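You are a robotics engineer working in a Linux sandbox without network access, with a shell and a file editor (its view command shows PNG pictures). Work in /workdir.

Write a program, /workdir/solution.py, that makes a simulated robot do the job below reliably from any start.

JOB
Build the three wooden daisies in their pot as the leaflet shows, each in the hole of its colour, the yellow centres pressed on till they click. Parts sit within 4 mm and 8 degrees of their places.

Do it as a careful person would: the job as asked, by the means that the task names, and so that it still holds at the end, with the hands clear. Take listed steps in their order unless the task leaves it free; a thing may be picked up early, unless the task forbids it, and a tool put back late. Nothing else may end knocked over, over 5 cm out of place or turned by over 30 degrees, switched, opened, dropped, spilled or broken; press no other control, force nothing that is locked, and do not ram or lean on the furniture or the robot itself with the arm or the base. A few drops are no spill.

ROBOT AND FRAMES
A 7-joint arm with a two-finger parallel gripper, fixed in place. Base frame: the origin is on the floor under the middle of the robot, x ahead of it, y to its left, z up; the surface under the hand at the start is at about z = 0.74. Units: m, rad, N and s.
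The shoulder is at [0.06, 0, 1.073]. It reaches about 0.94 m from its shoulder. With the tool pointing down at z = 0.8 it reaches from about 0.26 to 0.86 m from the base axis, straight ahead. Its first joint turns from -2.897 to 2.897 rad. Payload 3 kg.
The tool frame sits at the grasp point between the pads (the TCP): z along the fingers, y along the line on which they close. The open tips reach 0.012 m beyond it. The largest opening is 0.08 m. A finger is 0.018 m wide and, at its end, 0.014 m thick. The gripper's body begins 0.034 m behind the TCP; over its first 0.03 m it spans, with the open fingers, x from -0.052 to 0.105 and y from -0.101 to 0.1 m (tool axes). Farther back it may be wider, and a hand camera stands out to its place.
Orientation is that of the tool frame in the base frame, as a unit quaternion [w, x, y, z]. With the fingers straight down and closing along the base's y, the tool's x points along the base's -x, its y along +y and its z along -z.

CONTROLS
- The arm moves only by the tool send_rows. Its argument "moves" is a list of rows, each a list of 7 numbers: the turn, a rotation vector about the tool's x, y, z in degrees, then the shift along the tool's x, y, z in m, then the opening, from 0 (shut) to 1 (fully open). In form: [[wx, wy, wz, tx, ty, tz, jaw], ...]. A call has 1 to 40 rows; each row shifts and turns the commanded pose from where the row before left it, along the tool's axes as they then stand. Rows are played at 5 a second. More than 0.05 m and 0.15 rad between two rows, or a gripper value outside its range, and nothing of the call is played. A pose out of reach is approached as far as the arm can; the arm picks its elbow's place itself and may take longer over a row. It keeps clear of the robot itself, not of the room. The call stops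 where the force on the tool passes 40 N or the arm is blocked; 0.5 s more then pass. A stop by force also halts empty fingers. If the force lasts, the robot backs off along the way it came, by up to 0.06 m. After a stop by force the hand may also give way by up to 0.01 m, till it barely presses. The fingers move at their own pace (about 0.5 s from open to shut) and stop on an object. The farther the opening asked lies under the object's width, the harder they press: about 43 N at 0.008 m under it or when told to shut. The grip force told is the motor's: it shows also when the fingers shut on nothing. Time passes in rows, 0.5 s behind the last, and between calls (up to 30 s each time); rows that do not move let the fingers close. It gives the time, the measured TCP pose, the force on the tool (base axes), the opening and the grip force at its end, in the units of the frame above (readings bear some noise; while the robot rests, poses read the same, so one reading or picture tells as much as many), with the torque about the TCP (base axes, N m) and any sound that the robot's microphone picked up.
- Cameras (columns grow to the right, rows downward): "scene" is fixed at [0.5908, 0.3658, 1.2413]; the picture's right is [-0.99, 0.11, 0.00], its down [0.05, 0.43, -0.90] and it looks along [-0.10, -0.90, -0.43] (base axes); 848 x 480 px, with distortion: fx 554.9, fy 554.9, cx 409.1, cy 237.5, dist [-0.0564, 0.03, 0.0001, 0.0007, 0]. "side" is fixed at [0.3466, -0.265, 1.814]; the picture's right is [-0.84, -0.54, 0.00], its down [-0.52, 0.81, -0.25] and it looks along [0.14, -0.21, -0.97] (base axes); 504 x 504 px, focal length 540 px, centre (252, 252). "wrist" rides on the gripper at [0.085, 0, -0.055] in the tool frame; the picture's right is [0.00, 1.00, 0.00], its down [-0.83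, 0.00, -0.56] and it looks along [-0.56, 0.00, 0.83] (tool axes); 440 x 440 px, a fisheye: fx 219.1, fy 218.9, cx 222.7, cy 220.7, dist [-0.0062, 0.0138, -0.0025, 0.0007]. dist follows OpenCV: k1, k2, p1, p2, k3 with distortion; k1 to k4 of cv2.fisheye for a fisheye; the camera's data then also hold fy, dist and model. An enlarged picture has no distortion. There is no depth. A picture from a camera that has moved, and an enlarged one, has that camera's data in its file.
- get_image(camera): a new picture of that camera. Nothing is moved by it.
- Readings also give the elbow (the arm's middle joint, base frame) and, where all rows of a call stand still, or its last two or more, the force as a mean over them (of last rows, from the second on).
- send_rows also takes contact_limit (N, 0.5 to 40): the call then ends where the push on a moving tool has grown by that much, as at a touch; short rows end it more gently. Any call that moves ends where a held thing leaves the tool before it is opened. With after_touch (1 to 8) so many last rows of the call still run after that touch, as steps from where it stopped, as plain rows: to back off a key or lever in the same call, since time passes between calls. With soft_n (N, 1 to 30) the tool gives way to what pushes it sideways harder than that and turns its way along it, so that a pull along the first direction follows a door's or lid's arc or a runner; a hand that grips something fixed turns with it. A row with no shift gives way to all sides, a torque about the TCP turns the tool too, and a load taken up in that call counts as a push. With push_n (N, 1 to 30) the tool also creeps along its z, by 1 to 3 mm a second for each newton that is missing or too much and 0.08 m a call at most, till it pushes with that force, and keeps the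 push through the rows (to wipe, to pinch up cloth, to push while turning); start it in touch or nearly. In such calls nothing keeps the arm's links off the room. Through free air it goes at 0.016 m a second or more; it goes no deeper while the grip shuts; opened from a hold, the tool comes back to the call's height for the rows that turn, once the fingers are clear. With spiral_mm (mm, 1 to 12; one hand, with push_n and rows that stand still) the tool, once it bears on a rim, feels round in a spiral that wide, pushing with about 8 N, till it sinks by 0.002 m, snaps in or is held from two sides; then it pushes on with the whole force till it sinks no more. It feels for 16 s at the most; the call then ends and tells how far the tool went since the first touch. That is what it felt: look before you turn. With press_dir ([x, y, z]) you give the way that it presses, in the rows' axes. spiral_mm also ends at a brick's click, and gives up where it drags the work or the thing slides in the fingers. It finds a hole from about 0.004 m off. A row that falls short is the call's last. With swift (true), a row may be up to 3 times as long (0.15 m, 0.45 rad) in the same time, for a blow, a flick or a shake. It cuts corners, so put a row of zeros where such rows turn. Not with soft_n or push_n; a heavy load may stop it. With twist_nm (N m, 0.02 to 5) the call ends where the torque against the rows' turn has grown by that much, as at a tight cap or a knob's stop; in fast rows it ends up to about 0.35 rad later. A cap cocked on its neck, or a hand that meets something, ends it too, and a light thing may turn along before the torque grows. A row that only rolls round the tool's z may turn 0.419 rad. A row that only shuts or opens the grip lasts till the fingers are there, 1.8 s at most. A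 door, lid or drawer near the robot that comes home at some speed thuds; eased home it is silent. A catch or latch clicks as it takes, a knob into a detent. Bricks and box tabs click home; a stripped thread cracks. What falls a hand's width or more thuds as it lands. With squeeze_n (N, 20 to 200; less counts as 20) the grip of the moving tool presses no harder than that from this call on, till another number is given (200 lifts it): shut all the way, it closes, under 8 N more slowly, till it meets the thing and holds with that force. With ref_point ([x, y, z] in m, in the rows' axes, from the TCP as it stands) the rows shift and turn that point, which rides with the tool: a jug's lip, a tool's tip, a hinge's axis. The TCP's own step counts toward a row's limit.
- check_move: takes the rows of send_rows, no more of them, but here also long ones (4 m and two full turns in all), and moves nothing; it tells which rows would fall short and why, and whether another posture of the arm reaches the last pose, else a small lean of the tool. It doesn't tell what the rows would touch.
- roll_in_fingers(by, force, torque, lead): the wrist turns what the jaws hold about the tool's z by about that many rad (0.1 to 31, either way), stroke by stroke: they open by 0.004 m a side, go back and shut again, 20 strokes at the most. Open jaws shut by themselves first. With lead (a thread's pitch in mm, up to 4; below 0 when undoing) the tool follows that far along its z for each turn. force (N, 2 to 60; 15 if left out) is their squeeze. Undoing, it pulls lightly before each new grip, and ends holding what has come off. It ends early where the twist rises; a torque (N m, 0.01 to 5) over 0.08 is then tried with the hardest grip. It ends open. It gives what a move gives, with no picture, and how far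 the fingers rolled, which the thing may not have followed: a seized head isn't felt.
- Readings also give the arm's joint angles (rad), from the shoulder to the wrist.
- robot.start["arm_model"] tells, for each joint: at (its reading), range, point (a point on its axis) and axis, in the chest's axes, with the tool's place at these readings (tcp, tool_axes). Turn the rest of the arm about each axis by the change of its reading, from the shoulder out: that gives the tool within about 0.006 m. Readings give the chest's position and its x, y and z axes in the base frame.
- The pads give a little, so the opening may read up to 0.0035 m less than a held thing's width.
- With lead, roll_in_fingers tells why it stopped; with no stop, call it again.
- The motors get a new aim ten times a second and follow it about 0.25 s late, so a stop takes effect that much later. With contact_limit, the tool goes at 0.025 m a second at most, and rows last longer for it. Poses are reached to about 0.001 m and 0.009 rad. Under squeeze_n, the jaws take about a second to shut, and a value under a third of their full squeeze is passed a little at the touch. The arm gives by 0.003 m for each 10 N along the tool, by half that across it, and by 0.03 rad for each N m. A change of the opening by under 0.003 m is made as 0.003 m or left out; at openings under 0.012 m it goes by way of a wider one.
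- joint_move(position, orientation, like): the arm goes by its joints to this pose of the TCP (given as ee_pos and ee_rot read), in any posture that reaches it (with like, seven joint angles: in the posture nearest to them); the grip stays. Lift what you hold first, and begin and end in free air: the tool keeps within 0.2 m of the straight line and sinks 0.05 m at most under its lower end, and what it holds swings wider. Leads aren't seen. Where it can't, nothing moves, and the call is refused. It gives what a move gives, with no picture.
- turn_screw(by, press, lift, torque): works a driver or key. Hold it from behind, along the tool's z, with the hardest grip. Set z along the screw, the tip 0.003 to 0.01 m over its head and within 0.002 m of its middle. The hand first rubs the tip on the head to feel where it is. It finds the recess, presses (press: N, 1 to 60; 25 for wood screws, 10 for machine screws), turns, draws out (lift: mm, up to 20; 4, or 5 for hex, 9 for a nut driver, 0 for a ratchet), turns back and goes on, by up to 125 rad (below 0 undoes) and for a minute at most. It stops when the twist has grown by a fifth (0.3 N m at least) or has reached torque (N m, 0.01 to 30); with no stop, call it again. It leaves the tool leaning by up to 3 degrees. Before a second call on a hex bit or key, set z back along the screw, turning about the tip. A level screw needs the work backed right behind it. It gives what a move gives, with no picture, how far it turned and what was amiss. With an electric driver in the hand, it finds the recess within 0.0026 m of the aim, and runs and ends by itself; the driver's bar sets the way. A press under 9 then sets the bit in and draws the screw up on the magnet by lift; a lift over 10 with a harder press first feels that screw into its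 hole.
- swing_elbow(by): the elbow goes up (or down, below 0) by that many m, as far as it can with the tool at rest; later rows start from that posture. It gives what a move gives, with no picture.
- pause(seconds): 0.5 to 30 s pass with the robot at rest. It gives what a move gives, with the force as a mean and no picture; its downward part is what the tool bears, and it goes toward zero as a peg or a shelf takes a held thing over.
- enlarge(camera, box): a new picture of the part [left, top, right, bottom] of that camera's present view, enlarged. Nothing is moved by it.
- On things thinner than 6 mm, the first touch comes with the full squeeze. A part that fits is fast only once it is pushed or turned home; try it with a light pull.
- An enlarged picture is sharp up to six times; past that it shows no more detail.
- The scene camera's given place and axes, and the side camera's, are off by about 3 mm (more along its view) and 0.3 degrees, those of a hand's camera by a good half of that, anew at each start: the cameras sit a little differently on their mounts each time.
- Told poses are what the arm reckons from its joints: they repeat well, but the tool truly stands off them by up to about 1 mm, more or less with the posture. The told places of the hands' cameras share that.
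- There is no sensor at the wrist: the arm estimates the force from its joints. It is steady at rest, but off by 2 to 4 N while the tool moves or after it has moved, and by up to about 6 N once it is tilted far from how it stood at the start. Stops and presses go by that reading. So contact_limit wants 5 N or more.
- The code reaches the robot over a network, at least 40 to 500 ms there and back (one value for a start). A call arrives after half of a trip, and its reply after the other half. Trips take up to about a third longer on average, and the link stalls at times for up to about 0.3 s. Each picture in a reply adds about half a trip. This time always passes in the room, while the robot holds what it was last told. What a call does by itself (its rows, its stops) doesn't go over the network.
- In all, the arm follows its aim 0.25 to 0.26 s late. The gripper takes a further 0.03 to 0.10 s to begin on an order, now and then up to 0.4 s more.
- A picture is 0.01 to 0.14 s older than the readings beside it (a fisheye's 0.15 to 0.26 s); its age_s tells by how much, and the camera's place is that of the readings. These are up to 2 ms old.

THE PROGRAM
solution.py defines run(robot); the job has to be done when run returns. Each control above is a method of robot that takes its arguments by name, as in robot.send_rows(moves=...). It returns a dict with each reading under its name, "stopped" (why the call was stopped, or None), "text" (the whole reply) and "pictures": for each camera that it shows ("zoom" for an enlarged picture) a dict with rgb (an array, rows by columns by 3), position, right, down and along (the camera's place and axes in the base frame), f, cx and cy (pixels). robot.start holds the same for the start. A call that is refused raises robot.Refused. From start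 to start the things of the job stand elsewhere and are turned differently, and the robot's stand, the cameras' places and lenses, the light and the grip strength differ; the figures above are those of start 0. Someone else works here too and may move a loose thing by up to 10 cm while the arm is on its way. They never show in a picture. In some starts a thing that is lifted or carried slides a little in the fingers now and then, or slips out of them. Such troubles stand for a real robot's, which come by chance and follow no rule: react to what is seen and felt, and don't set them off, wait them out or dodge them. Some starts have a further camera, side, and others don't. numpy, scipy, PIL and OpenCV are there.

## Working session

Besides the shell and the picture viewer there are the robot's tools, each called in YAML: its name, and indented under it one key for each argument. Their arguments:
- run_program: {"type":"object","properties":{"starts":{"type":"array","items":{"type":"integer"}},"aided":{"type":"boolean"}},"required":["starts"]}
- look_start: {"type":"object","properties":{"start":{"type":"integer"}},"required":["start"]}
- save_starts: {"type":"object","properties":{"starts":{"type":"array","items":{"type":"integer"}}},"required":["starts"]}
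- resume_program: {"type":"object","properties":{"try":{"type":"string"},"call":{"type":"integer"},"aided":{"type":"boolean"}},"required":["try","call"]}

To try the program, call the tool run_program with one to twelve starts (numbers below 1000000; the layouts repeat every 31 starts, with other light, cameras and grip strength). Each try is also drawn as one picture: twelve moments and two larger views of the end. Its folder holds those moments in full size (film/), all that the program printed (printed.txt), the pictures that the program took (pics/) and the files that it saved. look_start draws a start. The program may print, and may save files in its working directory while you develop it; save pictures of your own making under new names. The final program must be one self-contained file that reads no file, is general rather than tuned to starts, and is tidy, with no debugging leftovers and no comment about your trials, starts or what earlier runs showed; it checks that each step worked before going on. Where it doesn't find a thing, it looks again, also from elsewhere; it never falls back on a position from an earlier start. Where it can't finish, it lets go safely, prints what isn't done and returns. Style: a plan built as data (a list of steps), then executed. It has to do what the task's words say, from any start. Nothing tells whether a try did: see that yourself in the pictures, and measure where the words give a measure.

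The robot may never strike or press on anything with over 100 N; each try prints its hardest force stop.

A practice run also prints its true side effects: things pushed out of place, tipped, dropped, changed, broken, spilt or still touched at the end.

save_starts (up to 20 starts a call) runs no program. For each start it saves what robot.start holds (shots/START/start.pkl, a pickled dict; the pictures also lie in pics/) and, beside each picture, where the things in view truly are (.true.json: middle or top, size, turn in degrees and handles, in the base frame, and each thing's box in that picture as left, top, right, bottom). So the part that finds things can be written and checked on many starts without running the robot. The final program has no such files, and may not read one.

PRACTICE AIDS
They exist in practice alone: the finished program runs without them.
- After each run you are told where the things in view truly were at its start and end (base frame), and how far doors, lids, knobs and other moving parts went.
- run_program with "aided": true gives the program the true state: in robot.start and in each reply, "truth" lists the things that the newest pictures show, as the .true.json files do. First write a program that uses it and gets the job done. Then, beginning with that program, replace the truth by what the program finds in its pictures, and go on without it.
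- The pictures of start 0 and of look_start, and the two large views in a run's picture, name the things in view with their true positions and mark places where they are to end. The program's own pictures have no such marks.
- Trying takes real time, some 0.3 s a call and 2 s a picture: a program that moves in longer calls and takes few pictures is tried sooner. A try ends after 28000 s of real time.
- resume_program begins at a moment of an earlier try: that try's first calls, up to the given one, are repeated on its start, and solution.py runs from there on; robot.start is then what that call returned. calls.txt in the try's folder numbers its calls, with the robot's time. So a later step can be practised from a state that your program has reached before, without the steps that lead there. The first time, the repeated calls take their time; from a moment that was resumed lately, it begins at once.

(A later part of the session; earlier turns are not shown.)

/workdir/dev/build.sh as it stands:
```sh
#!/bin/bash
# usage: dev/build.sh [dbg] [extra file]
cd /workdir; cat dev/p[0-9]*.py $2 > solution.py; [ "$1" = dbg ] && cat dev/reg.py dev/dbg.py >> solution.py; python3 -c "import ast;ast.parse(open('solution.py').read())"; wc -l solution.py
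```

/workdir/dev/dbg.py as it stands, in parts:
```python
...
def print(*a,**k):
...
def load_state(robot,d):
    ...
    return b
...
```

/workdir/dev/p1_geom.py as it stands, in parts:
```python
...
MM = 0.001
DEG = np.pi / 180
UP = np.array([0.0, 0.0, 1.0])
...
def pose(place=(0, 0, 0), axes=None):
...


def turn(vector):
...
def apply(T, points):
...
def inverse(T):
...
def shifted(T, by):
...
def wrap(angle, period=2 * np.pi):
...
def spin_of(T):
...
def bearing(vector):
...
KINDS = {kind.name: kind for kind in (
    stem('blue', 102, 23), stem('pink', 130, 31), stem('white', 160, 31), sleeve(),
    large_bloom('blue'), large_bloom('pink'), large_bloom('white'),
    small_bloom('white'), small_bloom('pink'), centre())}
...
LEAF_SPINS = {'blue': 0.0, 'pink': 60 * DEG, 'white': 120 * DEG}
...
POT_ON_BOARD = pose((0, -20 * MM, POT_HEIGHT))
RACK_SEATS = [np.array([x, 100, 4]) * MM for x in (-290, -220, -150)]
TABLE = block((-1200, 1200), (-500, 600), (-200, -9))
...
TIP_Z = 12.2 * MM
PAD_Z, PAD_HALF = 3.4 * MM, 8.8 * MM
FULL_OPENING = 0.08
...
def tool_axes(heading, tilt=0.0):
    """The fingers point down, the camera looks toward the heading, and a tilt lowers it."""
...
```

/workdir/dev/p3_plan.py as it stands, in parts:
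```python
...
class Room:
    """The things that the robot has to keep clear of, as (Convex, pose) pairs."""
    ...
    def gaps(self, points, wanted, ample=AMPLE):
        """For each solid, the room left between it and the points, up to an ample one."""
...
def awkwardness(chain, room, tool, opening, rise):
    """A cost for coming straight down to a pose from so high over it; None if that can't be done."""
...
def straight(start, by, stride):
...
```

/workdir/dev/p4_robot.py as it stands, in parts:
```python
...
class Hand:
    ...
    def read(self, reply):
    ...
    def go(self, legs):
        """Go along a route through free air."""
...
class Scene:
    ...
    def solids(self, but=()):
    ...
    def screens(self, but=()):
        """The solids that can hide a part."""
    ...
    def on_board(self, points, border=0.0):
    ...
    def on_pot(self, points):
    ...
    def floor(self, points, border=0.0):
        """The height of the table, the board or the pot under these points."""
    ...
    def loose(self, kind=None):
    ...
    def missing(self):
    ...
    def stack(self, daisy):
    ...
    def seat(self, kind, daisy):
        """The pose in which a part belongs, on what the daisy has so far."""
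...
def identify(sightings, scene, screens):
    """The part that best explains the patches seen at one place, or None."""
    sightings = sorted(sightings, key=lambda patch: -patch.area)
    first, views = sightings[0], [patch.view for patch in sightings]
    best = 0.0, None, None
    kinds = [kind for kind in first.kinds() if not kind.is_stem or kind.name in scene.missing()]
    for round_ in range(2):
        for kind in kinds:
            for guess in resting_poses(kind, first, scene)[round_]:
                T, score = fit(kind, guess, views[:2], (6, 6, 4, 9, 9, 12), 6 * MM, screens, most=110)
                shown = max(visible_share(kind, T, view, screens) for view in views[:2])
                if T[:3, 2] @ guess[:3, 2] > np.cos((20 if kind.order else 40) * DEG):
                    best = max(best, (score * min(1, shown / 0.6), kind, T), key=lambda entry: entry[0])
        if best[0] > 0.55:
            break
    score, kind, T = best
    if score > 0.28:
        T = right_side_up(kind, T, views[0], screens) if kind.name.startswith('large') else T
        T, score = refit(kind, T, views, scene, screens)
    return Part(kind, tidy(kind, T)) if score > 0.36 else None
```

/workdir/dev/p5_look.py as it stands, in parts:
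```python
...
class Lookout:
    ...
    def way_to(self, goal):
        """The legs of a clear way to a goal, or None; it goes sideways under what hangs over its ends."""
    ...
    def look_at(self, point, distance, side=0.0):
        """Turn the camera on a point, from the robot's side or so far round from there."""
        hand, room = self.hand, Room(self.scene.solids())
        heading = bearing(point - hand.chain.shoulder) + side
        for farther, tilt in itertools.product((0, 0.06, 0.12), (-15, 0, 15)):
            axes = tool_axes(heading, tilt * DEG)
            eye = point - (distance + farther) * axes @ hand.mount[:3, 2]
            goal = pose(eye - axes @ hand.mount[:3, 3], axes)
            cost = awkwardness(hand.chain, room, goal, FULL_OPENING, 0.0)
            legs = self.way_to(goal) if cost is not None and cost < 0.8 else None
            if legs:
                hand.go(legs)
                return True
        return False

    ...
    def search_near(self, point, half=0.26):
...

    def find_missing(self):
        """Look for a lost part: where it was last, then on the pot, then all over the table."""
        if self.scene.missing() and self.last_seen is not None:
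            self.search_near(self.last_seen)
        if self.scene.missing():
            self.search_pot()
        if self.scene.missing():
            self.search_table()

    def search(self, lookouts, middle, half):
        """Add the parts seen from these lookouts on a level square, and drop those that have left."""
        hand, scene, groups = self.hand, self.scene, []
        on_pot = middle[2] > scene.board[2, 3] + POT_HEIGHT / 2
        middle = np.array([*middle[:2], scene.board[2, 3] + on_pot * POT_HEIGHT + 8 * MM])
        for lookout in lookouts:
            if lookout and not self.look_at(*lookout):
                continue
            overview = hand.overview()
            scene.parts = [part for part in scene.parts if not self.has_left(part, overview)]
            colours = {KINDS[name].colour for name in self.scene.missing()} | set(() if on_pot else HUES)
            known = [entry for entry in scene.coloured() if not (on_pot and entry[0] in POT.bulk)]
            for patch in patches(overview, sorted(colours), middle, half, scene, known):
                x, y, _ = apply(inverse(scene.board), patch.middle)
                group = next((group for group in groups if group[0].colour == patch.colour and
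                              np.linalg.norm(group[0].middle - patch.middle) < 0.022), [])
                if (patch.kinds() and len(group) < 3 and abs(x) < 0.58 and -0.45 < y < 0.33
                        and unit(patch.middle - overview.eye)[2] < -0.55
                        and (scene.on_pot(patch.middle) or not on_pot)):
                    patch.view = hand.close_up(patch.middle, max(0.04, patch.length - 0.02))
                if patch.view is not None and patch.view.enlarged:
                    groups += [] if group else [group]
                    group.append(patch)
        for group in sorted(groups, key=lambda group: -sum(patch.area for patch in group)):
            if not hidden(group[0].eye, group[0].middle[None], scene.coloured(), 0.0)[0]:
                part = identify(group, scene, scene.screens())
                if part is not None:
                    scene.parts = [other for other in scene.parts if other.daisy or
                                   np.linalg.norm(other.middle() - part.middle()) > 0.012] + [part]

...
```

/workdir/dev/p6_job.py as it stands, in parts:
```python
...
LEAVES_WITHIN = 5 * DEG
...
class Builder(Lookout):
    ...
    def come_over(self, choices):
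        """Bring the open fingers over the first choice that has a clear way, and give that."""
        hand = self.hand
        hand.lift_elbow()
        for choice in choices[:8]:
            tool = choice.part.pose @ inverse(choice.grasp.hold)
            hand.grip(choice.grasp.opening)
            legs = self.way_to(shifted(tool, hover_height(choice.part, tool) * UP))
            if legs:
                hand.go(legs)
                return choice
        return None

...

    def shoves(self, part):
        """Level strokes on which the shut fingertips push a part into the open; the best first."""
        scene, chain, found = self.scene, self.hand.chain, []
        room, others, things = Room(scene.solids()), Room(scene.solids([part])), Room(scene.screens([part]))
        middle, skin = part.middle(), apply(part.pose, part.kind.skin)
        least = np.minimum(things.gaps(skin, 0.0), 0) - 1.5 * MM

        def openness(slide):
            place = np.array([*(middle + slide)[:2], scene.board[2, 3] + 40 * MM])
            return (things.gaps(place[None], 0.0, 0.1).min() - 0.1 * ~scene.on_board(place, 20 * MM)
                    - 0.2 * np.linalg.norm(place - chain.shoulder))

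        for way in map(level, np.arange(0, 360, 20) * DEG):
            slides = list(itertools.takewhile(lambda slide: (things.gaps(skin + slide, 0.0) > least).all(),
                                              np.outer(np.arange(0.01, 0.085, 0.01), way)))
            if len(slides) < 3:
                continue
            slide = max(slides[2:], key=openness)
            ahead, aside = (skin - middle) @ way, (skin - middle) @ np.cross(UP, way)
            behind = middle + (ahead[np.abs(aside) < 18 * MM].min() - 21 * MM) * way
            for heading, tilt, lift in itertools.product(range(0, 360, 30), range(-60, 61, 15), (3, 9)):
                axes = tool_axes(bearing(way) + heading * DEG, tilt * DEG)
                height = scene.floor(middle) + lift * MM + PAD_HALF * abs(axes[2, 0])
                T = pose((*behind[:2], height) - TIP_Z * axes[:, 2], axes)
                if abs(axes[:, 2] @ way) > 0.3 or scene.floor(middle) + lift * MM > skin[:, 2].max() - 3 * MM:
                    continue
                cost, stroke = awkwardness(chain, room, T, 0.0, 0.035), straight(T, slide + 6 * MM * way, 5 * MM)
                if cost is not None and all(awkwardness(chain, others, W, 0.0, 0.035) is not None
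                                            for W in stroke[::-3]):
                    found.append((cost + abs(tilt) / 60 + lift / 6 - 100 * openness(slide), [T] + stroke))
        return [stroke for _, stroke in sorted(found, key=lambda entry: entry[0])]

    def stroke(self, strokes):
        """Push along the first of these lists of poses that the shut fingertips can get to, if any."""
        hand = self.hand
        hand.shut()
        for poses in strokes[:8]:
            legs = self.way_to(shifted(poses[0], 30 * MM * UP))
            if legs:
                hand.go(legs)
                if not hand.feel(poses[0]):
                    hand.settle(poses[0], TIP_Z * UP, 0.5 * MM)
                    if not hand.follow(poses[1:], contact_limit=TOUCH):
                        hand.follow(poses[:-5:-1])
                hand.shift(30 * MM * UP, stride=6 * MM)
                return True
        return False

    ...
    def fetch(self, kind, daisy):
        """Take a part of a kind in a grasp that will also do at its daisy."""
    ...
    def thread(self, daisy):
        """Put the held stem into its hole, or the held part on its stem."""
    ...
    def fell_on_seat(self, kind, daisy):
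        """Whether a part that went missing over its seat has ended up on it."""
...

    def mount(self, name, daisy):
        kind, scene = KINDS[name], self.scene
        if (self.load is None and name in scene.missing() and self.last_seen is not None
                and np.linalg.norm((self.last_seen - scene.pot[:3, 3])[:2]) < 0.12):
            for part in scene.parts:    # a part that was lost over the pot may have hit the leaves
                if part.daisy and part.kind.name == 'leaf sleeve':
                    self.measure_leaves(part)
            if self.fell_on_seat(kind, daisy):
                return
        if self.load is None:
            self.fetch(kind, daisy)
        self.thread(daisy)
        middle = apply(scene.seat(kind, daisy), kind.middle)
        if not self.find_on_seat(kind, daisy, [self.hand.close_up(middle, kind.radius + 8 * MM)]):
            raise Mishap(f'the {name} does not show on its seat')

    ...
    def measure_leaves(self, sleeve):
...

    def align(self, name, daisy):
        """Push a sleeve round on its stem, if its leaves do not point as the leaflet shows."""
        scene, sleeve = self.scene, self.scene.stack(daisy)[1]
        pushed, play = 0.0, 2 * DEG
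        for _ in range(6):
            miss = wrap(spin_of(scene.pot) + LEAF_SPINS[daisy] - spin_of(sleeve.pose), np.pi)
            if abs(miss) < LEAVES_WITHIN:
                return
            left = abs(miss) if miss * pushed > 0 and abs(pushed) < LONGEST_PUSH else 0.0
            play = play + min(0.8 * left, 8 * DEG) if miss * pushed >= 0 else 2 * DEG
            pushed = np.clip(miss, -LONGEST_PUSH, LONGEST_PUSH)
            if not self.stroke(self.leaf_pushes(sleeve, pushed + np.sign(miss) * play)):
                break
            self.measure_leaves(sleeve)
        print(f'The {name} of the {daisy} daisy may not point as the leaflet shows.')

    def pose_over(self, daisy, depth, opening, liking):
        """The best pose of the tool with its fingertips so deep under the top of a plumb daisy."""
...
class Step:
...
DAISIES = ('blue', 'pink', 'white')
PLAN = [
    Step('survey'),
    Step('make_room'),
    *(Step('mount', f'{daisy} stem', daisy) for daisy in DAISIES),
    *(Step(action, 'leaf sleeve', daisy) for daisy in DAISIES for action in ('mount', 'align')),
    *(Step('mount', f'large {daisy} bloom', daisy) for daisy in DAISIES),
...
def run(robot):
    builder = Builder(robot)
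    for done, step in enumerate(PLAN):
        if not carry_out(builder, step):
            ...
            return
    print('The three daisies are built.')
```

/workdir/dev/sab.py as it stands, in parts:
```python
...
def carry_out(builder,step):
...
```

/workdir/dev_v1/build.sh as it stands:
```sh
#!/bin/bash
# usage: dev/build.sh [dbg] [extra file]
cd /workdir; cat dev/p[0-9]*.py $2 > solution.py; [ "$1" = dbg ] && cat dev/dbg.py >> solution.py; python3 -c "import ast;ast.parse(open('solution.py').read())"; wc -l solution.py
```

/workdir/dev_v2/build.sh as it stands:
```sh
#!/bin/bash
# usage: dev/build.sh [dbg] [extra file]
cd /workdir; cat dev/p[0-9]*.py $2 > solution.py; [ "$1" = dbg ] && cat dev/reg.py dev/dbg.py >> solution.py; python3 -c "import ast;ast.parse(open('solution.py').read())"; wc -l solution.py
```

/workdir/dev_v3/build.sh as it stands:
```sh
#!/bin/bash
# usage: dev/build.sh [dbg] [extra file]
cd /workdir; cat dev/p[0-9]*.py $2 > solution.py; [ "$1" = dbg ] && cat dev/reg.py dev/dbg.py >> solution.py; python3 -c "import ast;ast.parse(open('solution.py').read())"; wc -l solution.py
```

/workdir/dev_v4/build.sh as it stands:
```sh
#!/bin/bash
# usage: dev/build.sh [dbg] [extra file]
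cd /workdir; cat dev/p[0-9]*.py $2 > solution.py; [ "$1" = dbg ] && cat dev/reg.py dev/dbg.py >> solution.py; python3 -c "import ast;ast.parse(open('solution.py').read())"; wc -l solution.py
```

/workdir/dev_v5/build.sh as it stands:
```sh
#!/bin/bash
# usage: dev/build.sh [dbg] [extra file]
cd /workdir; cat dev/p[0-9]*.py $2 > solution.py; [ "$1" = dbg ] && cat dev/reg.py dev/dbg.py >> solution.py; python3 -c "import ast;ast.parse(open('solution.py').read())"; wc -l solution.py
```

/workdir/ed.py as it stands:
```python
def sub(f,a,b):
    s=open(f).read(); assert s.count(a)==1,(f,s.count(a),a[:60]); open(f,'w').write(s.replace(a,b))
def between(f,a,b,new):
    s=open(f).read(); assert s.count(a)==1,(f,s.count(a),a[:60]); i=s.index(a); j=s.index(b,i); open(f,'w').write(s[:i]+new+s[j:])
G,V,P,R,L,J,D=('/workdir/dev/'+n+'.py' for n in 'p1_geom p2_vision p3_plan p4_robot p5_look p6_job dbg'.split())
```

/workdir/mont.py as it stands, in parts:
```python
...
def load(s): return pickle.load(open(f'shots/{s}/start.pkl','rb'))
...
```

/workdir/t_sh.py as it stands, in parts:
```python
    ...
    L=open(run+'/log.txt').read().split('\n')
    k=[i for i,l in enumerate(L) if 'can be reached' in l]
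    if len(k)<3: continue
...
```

```bash
cd /workdir && python3 - <<'E'
from ed import *
between(J,"    def shoves(self, part):","    def stroke(self",'''    def shoves(self, part):
        """Level strokes on which the shut fingertips push a part into the open; the best first."""
        scene, chain, found = self.scene, self.hand.chain, []
        room, others, things = Room(scene.solids()), Room(scene.solids([part])), Room(scene.screens([part]))
        middle, skin = part.middle(), apply(part.pose, part.kind.skin)
        least = np.minimum(things.gaps(skin, 0.0), 0) - 1.5 * MM

        def openness(slide):
            place = np.array([*(middle + slide)[:2], scene.board[2, 3] + 50 * MM])
            return (things.gaps(place[None], 0.0, 0.1).min() - 0.1 * ~scene.on_board(place, 20 * MM)
                    - 0.3 * np.linalg.norm(place - chain.shoulder))

        for way in map(level, np.arange(0, 360, 20) * DEG):
            slides = list(itertools.takewhile(lambda slide: (things.gaps(skin + slide, 0.0) > least).all(),
                                              np.outer(np.arange(0.01, 0.085, 0.01), way)))
            gains = [openness(slide) - openness(0.0) for slide in slides]
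            ahead, aside = (skin - middle) @ way, (skin - middle) @ np.cross(UP, way)
            behind = middle + (ahead[np.abs(aside) < 18 * MM].min() - 21 * MM) * way
            for heading, tilt, roll in itertools.product(range(0, 360, 30), range(-60, 61, 15), (0, -18, 18)):
                axes = tool_axes(bearing(way) + heading * DEG, tilt * DEG) @ turn([roll * DEG, 0, 0])
                height = scene.floor(middle) + 3 * MM + np.abs(axes[2, :2]) @ [PAD_HALF, 15 * MM]
                T = pose((*behind[:2], height) - TIP_Z * axes[:, 2], axes)
                if max(gains, default=0) < 2 * MM or abs(axes[:, 2] @ way) > 0.35:
                    continue
                cost = awkwardness(chain, room, T, 0.0, 0.035)
                reached = [] if cost is None else list(itertools.takewhile(
                    lambda k: awkwardness(chain, others, shifted(T, slides[k] + 6 * MM * way), 0.0, 0.035)
                    is not None, range(len(slides))))
                k = max(reached, key=gains.__getitem__, default=None)
                if k is not None and gains[k] > 2 * MM:
                    found.append((cost + (abs(tilt) + abs(roll)) / 60 - 100 * gains[k],
                                  [T] + straight(T, slides[k] + 6 * MM * way, 5 * MM)))
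        return [stroke for _, stroke in sorted(found, key=lambda entry: entry[0])]

''')
between(L,"        heading = bearing(point - hand.chain.shoulder) + side\n","            if legs:\n",'''        heading = bearing(point - hand.chain.shoulder) + side
        for farther, tilt in itertools.product((0, 0.06, 0.12), (-15, 0, 15)):
            axes = tool_axes(heading, tilt * DEG)
            eye = point - (distance + farther) * axes @ hand.mount[:3, 2]
            goal = pose(eye - axes @ hand.mount[:3, 3], axes)
            costs = [awkwardness(hand.chain, room, goal, k * FULL_OPENING, 0.0) for k in (0, 0.5, 1)]
            legs = self.way_to(goal) if None not in costs and max(costs) < 0.8 else None
''')
between(L,"    def find_missing(self):","    def search(self",'''    def find_missing(self):
        """Look for a lost part: first where it was last, in the end all over the table."""
        searches = [self.search_pot, self.search_table]
        if self.last_seen is not None:
            searches.insert(int(self.scene.on_pot(self.last_seen)), lambda: self.search_near(self.last_seen))
        for search in searches:
            if self.scene.missing():
                search()

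''')
sub(R,"if score > 0.36 else None","if kind and score > (0.45 if kind.is_stem else 0.36) else None")
E
sed -i "s/k=\[i for i,l in enumerate(L) if 'can be reached' in l\]/k=[i for i,l in enumerate(L) if 'can be reached' in l or ' shoves ' in l]/; s/name=re.search.*/name=re.search('no (.*) can be reached',[l for l in L if 'can be reached' in l][-1]).group(1); k[2]=k[0] if '025' in run else k[2]/" t_sh.py; python3 t_sh.py runs/025_start7[045] runs/021_start15 runs/019_start12 runs/020_start9
```

```text
runs/025_start70 leaf sleeve [ 33. 100.   8.] lean 90 choices 0 shoves 28 6.5s
    [734.1 -76.8 766.2] head 30 tilt -30 roll -0 [-3. 86. 18.] -> [19. 99. 18.] True
    [ 746.  -151.2  769.2] head 18 tilt -15 roll 18 [71. 98. 21.] -> [-14. 112.  21.] True
runs/025_start74 leaf sleeve [ -4. 107.  12.] lean 180 choices 0 shoves 4 7.1s
    [782.3  67.7 769.8] head -148 tilt 15 roll 18 [-50.  83.  21.] -> [-28.  96.  21.] True
    [769.9  57.1 769.8] head 22 tilt -15 roll -18 [-39.  71.  21.] -> [-29.  83.  21.] True
runs/025_start75 leaf sleeve [47. 56.  8.] lean 90 choices 0 shoves 18 6.9s
    [684.6  -5.4 770. ] head 105 tilt 30 roll 16 [75. 34. 21.] -> [39. 77. 21.] True
    [720.7  63.  770. ] head 15 tilt -30 roll 16 [ 6. 70. 21.] -> [42. 64. 21.] True
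runs/021_start15 large white bloom [51. 58.  7.] lean 180 choices 0 shoves 5 9.1s
    [ 720.8 -169.9  766.9] head 100 tilt 30 roll -0 [88. 22. 18.] -> [65. 49. 18.] True
    [ 720.8 -169.9  766.9] head -80 tilt -30 roll 0 [88. 22. 18.] -> [65. 49. 18.] True
runs/019_start12 white stem [-63.  80.   4.] lean 92 choices 0 shoves 37 8.5s
    [741.6 116.6 769.6] head 52 tilt -15 roll -18 [-98.  43.  21.] -> [-55.  94.  21.] True
    [745.4 109.4 767.9] head 50 tilt 0 roll 18 [-90.  47.  19.] -> [-48.  97.  19.] True
runs/020_start9 leaf sleeve [142.  24.  10.] lean 89 choices 0 shoves 74 7.6s
    [ 691.6 -252.5  765.3] head -60 tilt -15 roll -0 [174.  43.  17.] -> [134.  20.  17.] True
    [ 691.6 -252.5  765.3] head 120 tilt 15 roll -0 [174.  43.  17.] -> [134.  20.  17.] True
```

```bash
cd /workdir && python3 - <<'E'
from ed import *
between(J,"        def openness(slide):","        for way in map(level",'''        def openness(slide):
            place = np.array([*(middle + slide)[:2], scene.board[2, 3] + 50 * MM])
            return (0.5 * things.gaps(place[None], 0.0, 0.1).min() - 0.1 * ~scene.on_board(place, 20 * MM)
                    + min(np.linalg.norm(place - apply(scene.board, BEHIND_POT)), 0.25))

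''')
sub(G,"RACK_SEATS = [","BEHIND_POT = np.array([0, 120, 50]) * MM    # where the stems and the leaflet keep the hand out\nRACK_SEATS = [")
between(J,"    def mount(self, name, daisy):","        self.thread(daisy)\n",'''    def take_stock(self, kind, daisy):
        """See what became of a part that was lost over the pot, and of the leaves that it may have hit.

        Tells whether it has ended up on its seat.
        """
        sleeves = [part for part in self.scene.parts if part.daisy and part.kind.name == 'leaf sleeve']
        for sleeve in sleeves:
            self.measure_leaves(sleeve)
        seated = self.fell_on_seat(kind, daisy)
        self.find_missing()
        for sleeve in sleeves:
            self.align(sleeve.kind.name, sleeve.daisy)
        return seated

    def bring_forward(self):
        """Carry a load from the back of the board to beside the pot, not over the gap behind that."""
        hand, board = self.hand, self.scene.board
        x, y, z = apply(inverse(board), hand.aim[:3, 3])
        beside = pose(apply(board, (np.sign(x) * 0.14, -0.04, z)), hand.aim[:3, :3])
        legs = self.way_to(beside) if y > 0.03 else None
        if legs:
            hand.go(legs)

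    def mount(self, name, daisy):
        kind, scene = KINDS[name], self.scene
        if self.load is None:
            lost_over_pot = (name in scene.missing() and self.last_seen is not None
                             and np.linalg.norm((self.last_seen - scene.pot[:3, 3])[:2]) < 0.12)
            if lost_over_pot and self.take_stock(kind, daisy):
                return
            self.fetch(kind, daisy)
            self.bring_forward()
''')
between(J,"    def align(self","            left = abs(miss)",'''    def leaves_miss(self, daisy):
        """By how much a daisy's leaves have to turn to point as the leaflet shows; 0 if near enough."""
        sleeve = self.scene.stack(daisy)[1]
        miss = wrap(spin_of(self.scene.pot) + LEAF_SPINS[daisy] - spin_of(sleeve.pose), np.pi)
        return miss * (abs(miss) > LEAVES_WITHIN)

    def align(self, name, daisy):
        """Push a sleeve round on its stem until its leaves are right, as far as the fingers get there."""
        sleeve = self.scene.stack(daisy)[1]
        pushed, play = 0.0, 2 * DEG
        for _ in range(8):
            miss = self.leaves_miss(daisy)
            if not miss:
                return
''')
sub(J,"""                break
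            self.measure_leaves(sleeve)
        print(f'The {name} of the {daisy} daisy may not point as the leaflet shows.')
""","""                return
            self.measure_leaves(sleeve)
""")
sub(J,"""    print('The three daisies are built.')""","""    askew = [str(Step('align', 'leaf sleeve', daisy)) for daisy in DAISIES if builder.leaves_miss(daisy)]
    print('Not done: ' + '; '.join(askew) if askew else 'The three daisies are built.')""")
E
python3 t_sh.py runs/025_start7[045] runs/021_start15 runs/019_start12 runs/020_start9; grep -n "SABOTAGE drop leaf" runs/025_start7[045]/log.txt | cut -c1-100; for s in 70 74 75; do ls runs/025_start$s/states | sort -n | tr '\n' ' '; echo; done
```

```text
runs/025_start70 leaf sleeve [ 33. 100.   8.] lean 90 choices 0 shoves 22 6.8s
    [746.9 -72.9 769.7] head 15 tilt -30 roll -16 [-7. 98. 21.] -> [ 77. 113.  21.] True
    [758.5 -80.6 769.2] head 18 tilt -15 roll 18 [  1. 110.  21.] -> [75. 97. 21.] True
runs/025_start74 leaf sleeve [ -4. 107.  12.] lean 180 choices 0 shoves 4 9.3s
    [782.3  67.7 769.8] head -148 tilt 15 roll 18 [-50.  83.  21.] -> [-10. 106.  21.] True
    [769.9  57.1 769.8] head -158 tilt 15 roll 18 [-39.  71.  21.] -> [-10. 106.  21.] True
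runs/025_start75 leaf sleeve [47. 56.  8.] lean 90 choices 0 shoves 9 3.4s
    [720.7  63.  770. ] head 15 tilt -30 roll 16 [ 6. 70. 21.] -> [42. 64. 21.] True
    [730.5  49.7 770. ] head 125 tilt 30 roll 16 [20. 80. 21.] -> [51. 62. 21.] True
runs/021_start15 large white bloom [51. 58.  7.] lean 180 choices 0 shoves 0 4.9s
runs/019_start12 white stem [-63.  80.   4.] lean 92 choices 0 shoves 19 5.2s
    [798.6 -20.9 767.9] head 40 tilt -0 roll 18 [ 40. 100.  19.] -> [-45.  85.  19.] True
    [799.3 -17.4 765.7] head 10 tilt -15 roll 0 [ 36. 101.  17.] -> [-48.  86.  17.] True
runs/020_start9 leaf sleeve [142.  24.  10.] lean 89 choices 0 shoves 48 4.9s
    [ 682.4 -188.2  769.2] head 82 tilt 15 roll 18 [110.  34.  21.] -> [185.  20.  21.] True
    [ 682.4 -188.2  769.2] head -98 tilt -15 roll -18 [110.  34.  21.] -> [185.  20.  21.] True
runs/025_start70/log.txt:447:[  503 c383] SABOTAGE drop leaf sleeve at 37/44 [ 659.4 -117.   980.9]
runs/025_start70/log.txt:695:[  795 c600] SABOTAGE drop leaf sleeve at 36/57 [ 688.5 -110.5  969.4]
runs/025_start74/log.txt:178:[  256 c163] SABOTAGE drop leaf sleeve at 4/38 [702.1 294.6 805. ]
runs/025_start74/log.txt:271:[  382 c251] SABOTAGE drop leaf sleeve at 30/36 [754.9  48.6 942.6]
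runs/025_start75/log.txt:172:[  210 c145] SABOTAGE drop leaf sleeve at 8/29 [632.3 237.8 879.7]
runs/025_start75/log.txt:290:[  390 c254] SABOTAGE drop leaf sleeve at 33/45 [696.5   0.5 874.3]
0.pkl 75.pkl 113.pkl 181.pkl 253.pkl 323.pkl 476.pkl 547.pkl 1233.pkl 
0.pkl 52.pkl 75.pkl 104.pkl 140.pkl 210.pkl 241.pkl 332.pkl 
0.pkl 56.pkl 86.pkl 109.pkl 135.pkl 185.pkl 217.pkl 238.pkl 398.pkl 
```

```bash
cd /workdir && cat > dev/res.py <<'E'


# ======== practice only: go on from a saved state after a loss
CASES={(688.5,-110.5):('025_start70/states/547','leaf sleeve'),(754.9,48.6):('025_start74/states/241','leaf sleeve'),(696.5,0.5):('025_start75/states/238','leaf sleeve')}; STOP=2
def experiment(robot):
    STATE,LOST=CASES[min(CASES,key=lambda k:np.hypot(*(np.array(k)-np.array(robot.start['ee_pos'][:2])*1000)))]
    d=pickle.load(open(f'/workdir/runs/{STATE}.pkl','rb')); b=load_state(robot,d); h=b.hand
    h.read(robot.start); h.aim,h.jaw=h.tool,h.opening
    if LOST:
        b.scene.parts.remove(b.scene.loose(KINDS[LOST])[0]); b.last_seen=h.tool[:3,3]
    for step in PLAN[d['step']:][:STOP]:
        if not carry_out(b,step): break
    else: print('RECOVERED')
E
dev/build.sh dbg dev/res.py
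```

```text
2300 solution.py
```

resume_program:
  try: "025_start75"
  call: 258
  aided: true

```text
start 75: the program ran to its end; ended at 639 s after 159 calls; force stops 0; side effects: none; picture: runs/026_start75/film.png
truly, at the start (base frame, m): short stem middle [0.75, 0.22, 0.804], turned -90.0 degrees; leaf sleeve middle [0.786, -0.056, 0.762], turned 91.0 degrees; large blue bloom middle [0.711, -0.052, 0.756], turned 29.0 degrees; medium stem middle [0.75, 0.29, 0.818], turned -90.0 degrees; leaf sleeve middle [0.761, 0.174, 0.762], turned 25.0 degrees; large pink bloom middle [0.612, -0.252, 0.756], turned 94.0 degrees; small white bloom middle [0.635, -0.09, 0.759], turned -90.0 degrees; long stem middle [0.75, 0.36, 0.833], turned -90.0 degrees; leaf sleeve middle [0.655, 0.304, 0.762], turned -19.0 degrees; large white bloom middle [0.709, -0.312, 0.756], turned 78.0 degrees; small pink bloom middle [0.635, -0.175, 0.759], turned -90.0 degrees; daisy centre middle [0.54, 0.22, 0.756], turned -90.0 degrees; daisy centre middle [0.503, 0.305, 0.756], turned 50.0 degrees; daisy centre middle [0.347, 0.309, 0.747], turned -46.0 degrees
truly, at the end (base frame, m): short stem middle [0.61, 0.035, 0.832], turned -75.0 degrees; leaf sleeve middle [0.67, 0.07, 0.818], turned -150.0 degrees; large blue bloom middle [0.711, -0.052, 0.756], turned 29.0 degrees; medium stem middle [0.611, 0.103, 0.846], turned -98.0 degrees; leaf sleeve middle [0.611, 0.104, 0.818], turned -34.0 degrees; large pink bloom middle [0.612, -0.252, 0.756], turned 94.0 degrees; small white bloom middle [0.635, -0.09, 0.759], turned -90.0 degrees; long stem middle [0.67, 0.07, 0.861], turned -75.0 degrees; leaf sleeve middle [0.609, 0.035, 0.818], turned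 -90.0 degrees; large white bloom middle [0.709, -0.312, 0.756], turned 78.0 degrees; small pink bloom middle [0.635, -0.175, 0.759], turned -90.0 degrees; daisy centre middle [0.54, 0.22, 0.756], turned -90.0 degrees; daisy centre middle [0.503, 0.305, 0.756], turned 50.0 degrees; daisy centre middle [0.347, 0.309, 0.747], turned -46.0 degrees; daisy pot middle [0.63, 0.07, 0.777], turned -90.0 degrees; daisy work board middle [0.65, 0.07, 0.756], turned -90.0 degrees
shove leaf sleeve 9
shove leaf sleeve 31
shove leaf sleeve 36
shove leaf sleeve 37
mount the leaf sleeve of the white daisy: no grasp of the leaf sleeve will do
shove leaf sleeve 11
shove leaf sleeve 98
mount the leaf sleeve of the white daisy: the leaf sleeve has to be taken another way
RECOVERED
```

resume_program:
  try: "025_start70"
  call: 604
  aided: true

```text
start 70: the program ran to its end; ended at 1663 s after 385 calls; force stops 0; side effects: none; picture: runs/027_start70/film.png
truly, at the start (base frame, m): short stem middle [0.75, 0.07, 0.804], turned -90.0 degrees; leaf sleeve middle [0.766, -0.007, 0.762], turned -60.0 degrees; large blue bloom middle [0.73, -0.225, 0.756], turned -90.0 degrees; medium stem middle [0.75, 0.14, 0.818], turned -90.0 degrees; leaf sleeve middle [0.649, 0.039, 0.762], turned 55.0 degrees; large pink bloom middle [0.715, -0.436, 0.756], turned 138.0 degrees; small white bloom middle [0.635, -0.24, 0.759], turned -90.0 degrees; long stem middle [0.75, 0.21, 0.833], turned -90.0 degrees; leaf sleeve middle [0.694, 0.22, 0.762], turned 80.0 degrees; large white bloom middle [0.826, -0.362, 0.754], turned 117.0 degrees; small pink bloom middle [0.635, -0.325, 0.759], turned -90.0 degrees; daisy centre middle [0.54, 0.07, 0.756], turned -90.0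 degrees; daisy centre middle [0.388, 0.154, 0.747], turned 136.0 degrees; daisy centre middle [0.562, 0.202, 0.756], turned -88.0 degrees; daisy pot middle [0.63, -0.08, 0.777], turned -90.0 degrees; daisy work board middle [0.65, -0.08, 0.756], turned -90.0 degrees
truly, at the end (base frame, m): short stem middle [0.61, -0.115, 0.832], turned 165.0 degrees; leaf sleeve middle [0.61, -0.046, 0.818], turned -29.0 degrees; large blue bloom middle [0.73, -0.225, 0.756], turned -90.0 degrees; medium stem middle [0.61, -0.045, 0.846], turned -104.0 degrees; leaf sleeve middle [0.61, -0.115, 0.818], turned -90.0 degrees; large pink bloom middle [0.715, -0.436, 0.756], turned 138.0 degrees; small white bloom middle [0.635, -0.24, 0.759], turned -90.0 degrees; long stem middle [0.67, -0.08, 0.861], turned -60.0 degrees; leaf sleeve middle [0.67, -0.081, 0.818], turned -150.0 degrees; large white bloom middle [0.826, -0.362, 0.753], turned 117.0 degrees; small pink bloom middle [0.635, -0.325, 0.759], turned -90.0 degrees; daisy centre middle [0.54, 0.07, 0.756], turned -90.0 degrees; daisy centre middle [0.388, 0.154, 0.747], turned 136.0 degrees; daisy centre middle [0.562, 0.202, 0.756], turned -88.0 degrees; daisy pot middle [0.63, -0.08, 0.777], turned -90.0 degrees; daisy work board middle [0.65, -0.08, 0.756], turned -90.0 degrees
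truly, parts that move: light switch rocker turns from -7 (shut) to 7 (open) degrees: 7 at the start, 7 to 7 on the way, 7 at the end
shove leaf sleeve 24
shove leaf sleeve 18
shove leaf sleeve 17
shove leaf sleeve 21
mount the leaf sleeve of the white daisy: no grasp of the leaf sleeve will do
shove leaf sleeve 24
RECOVERED
```

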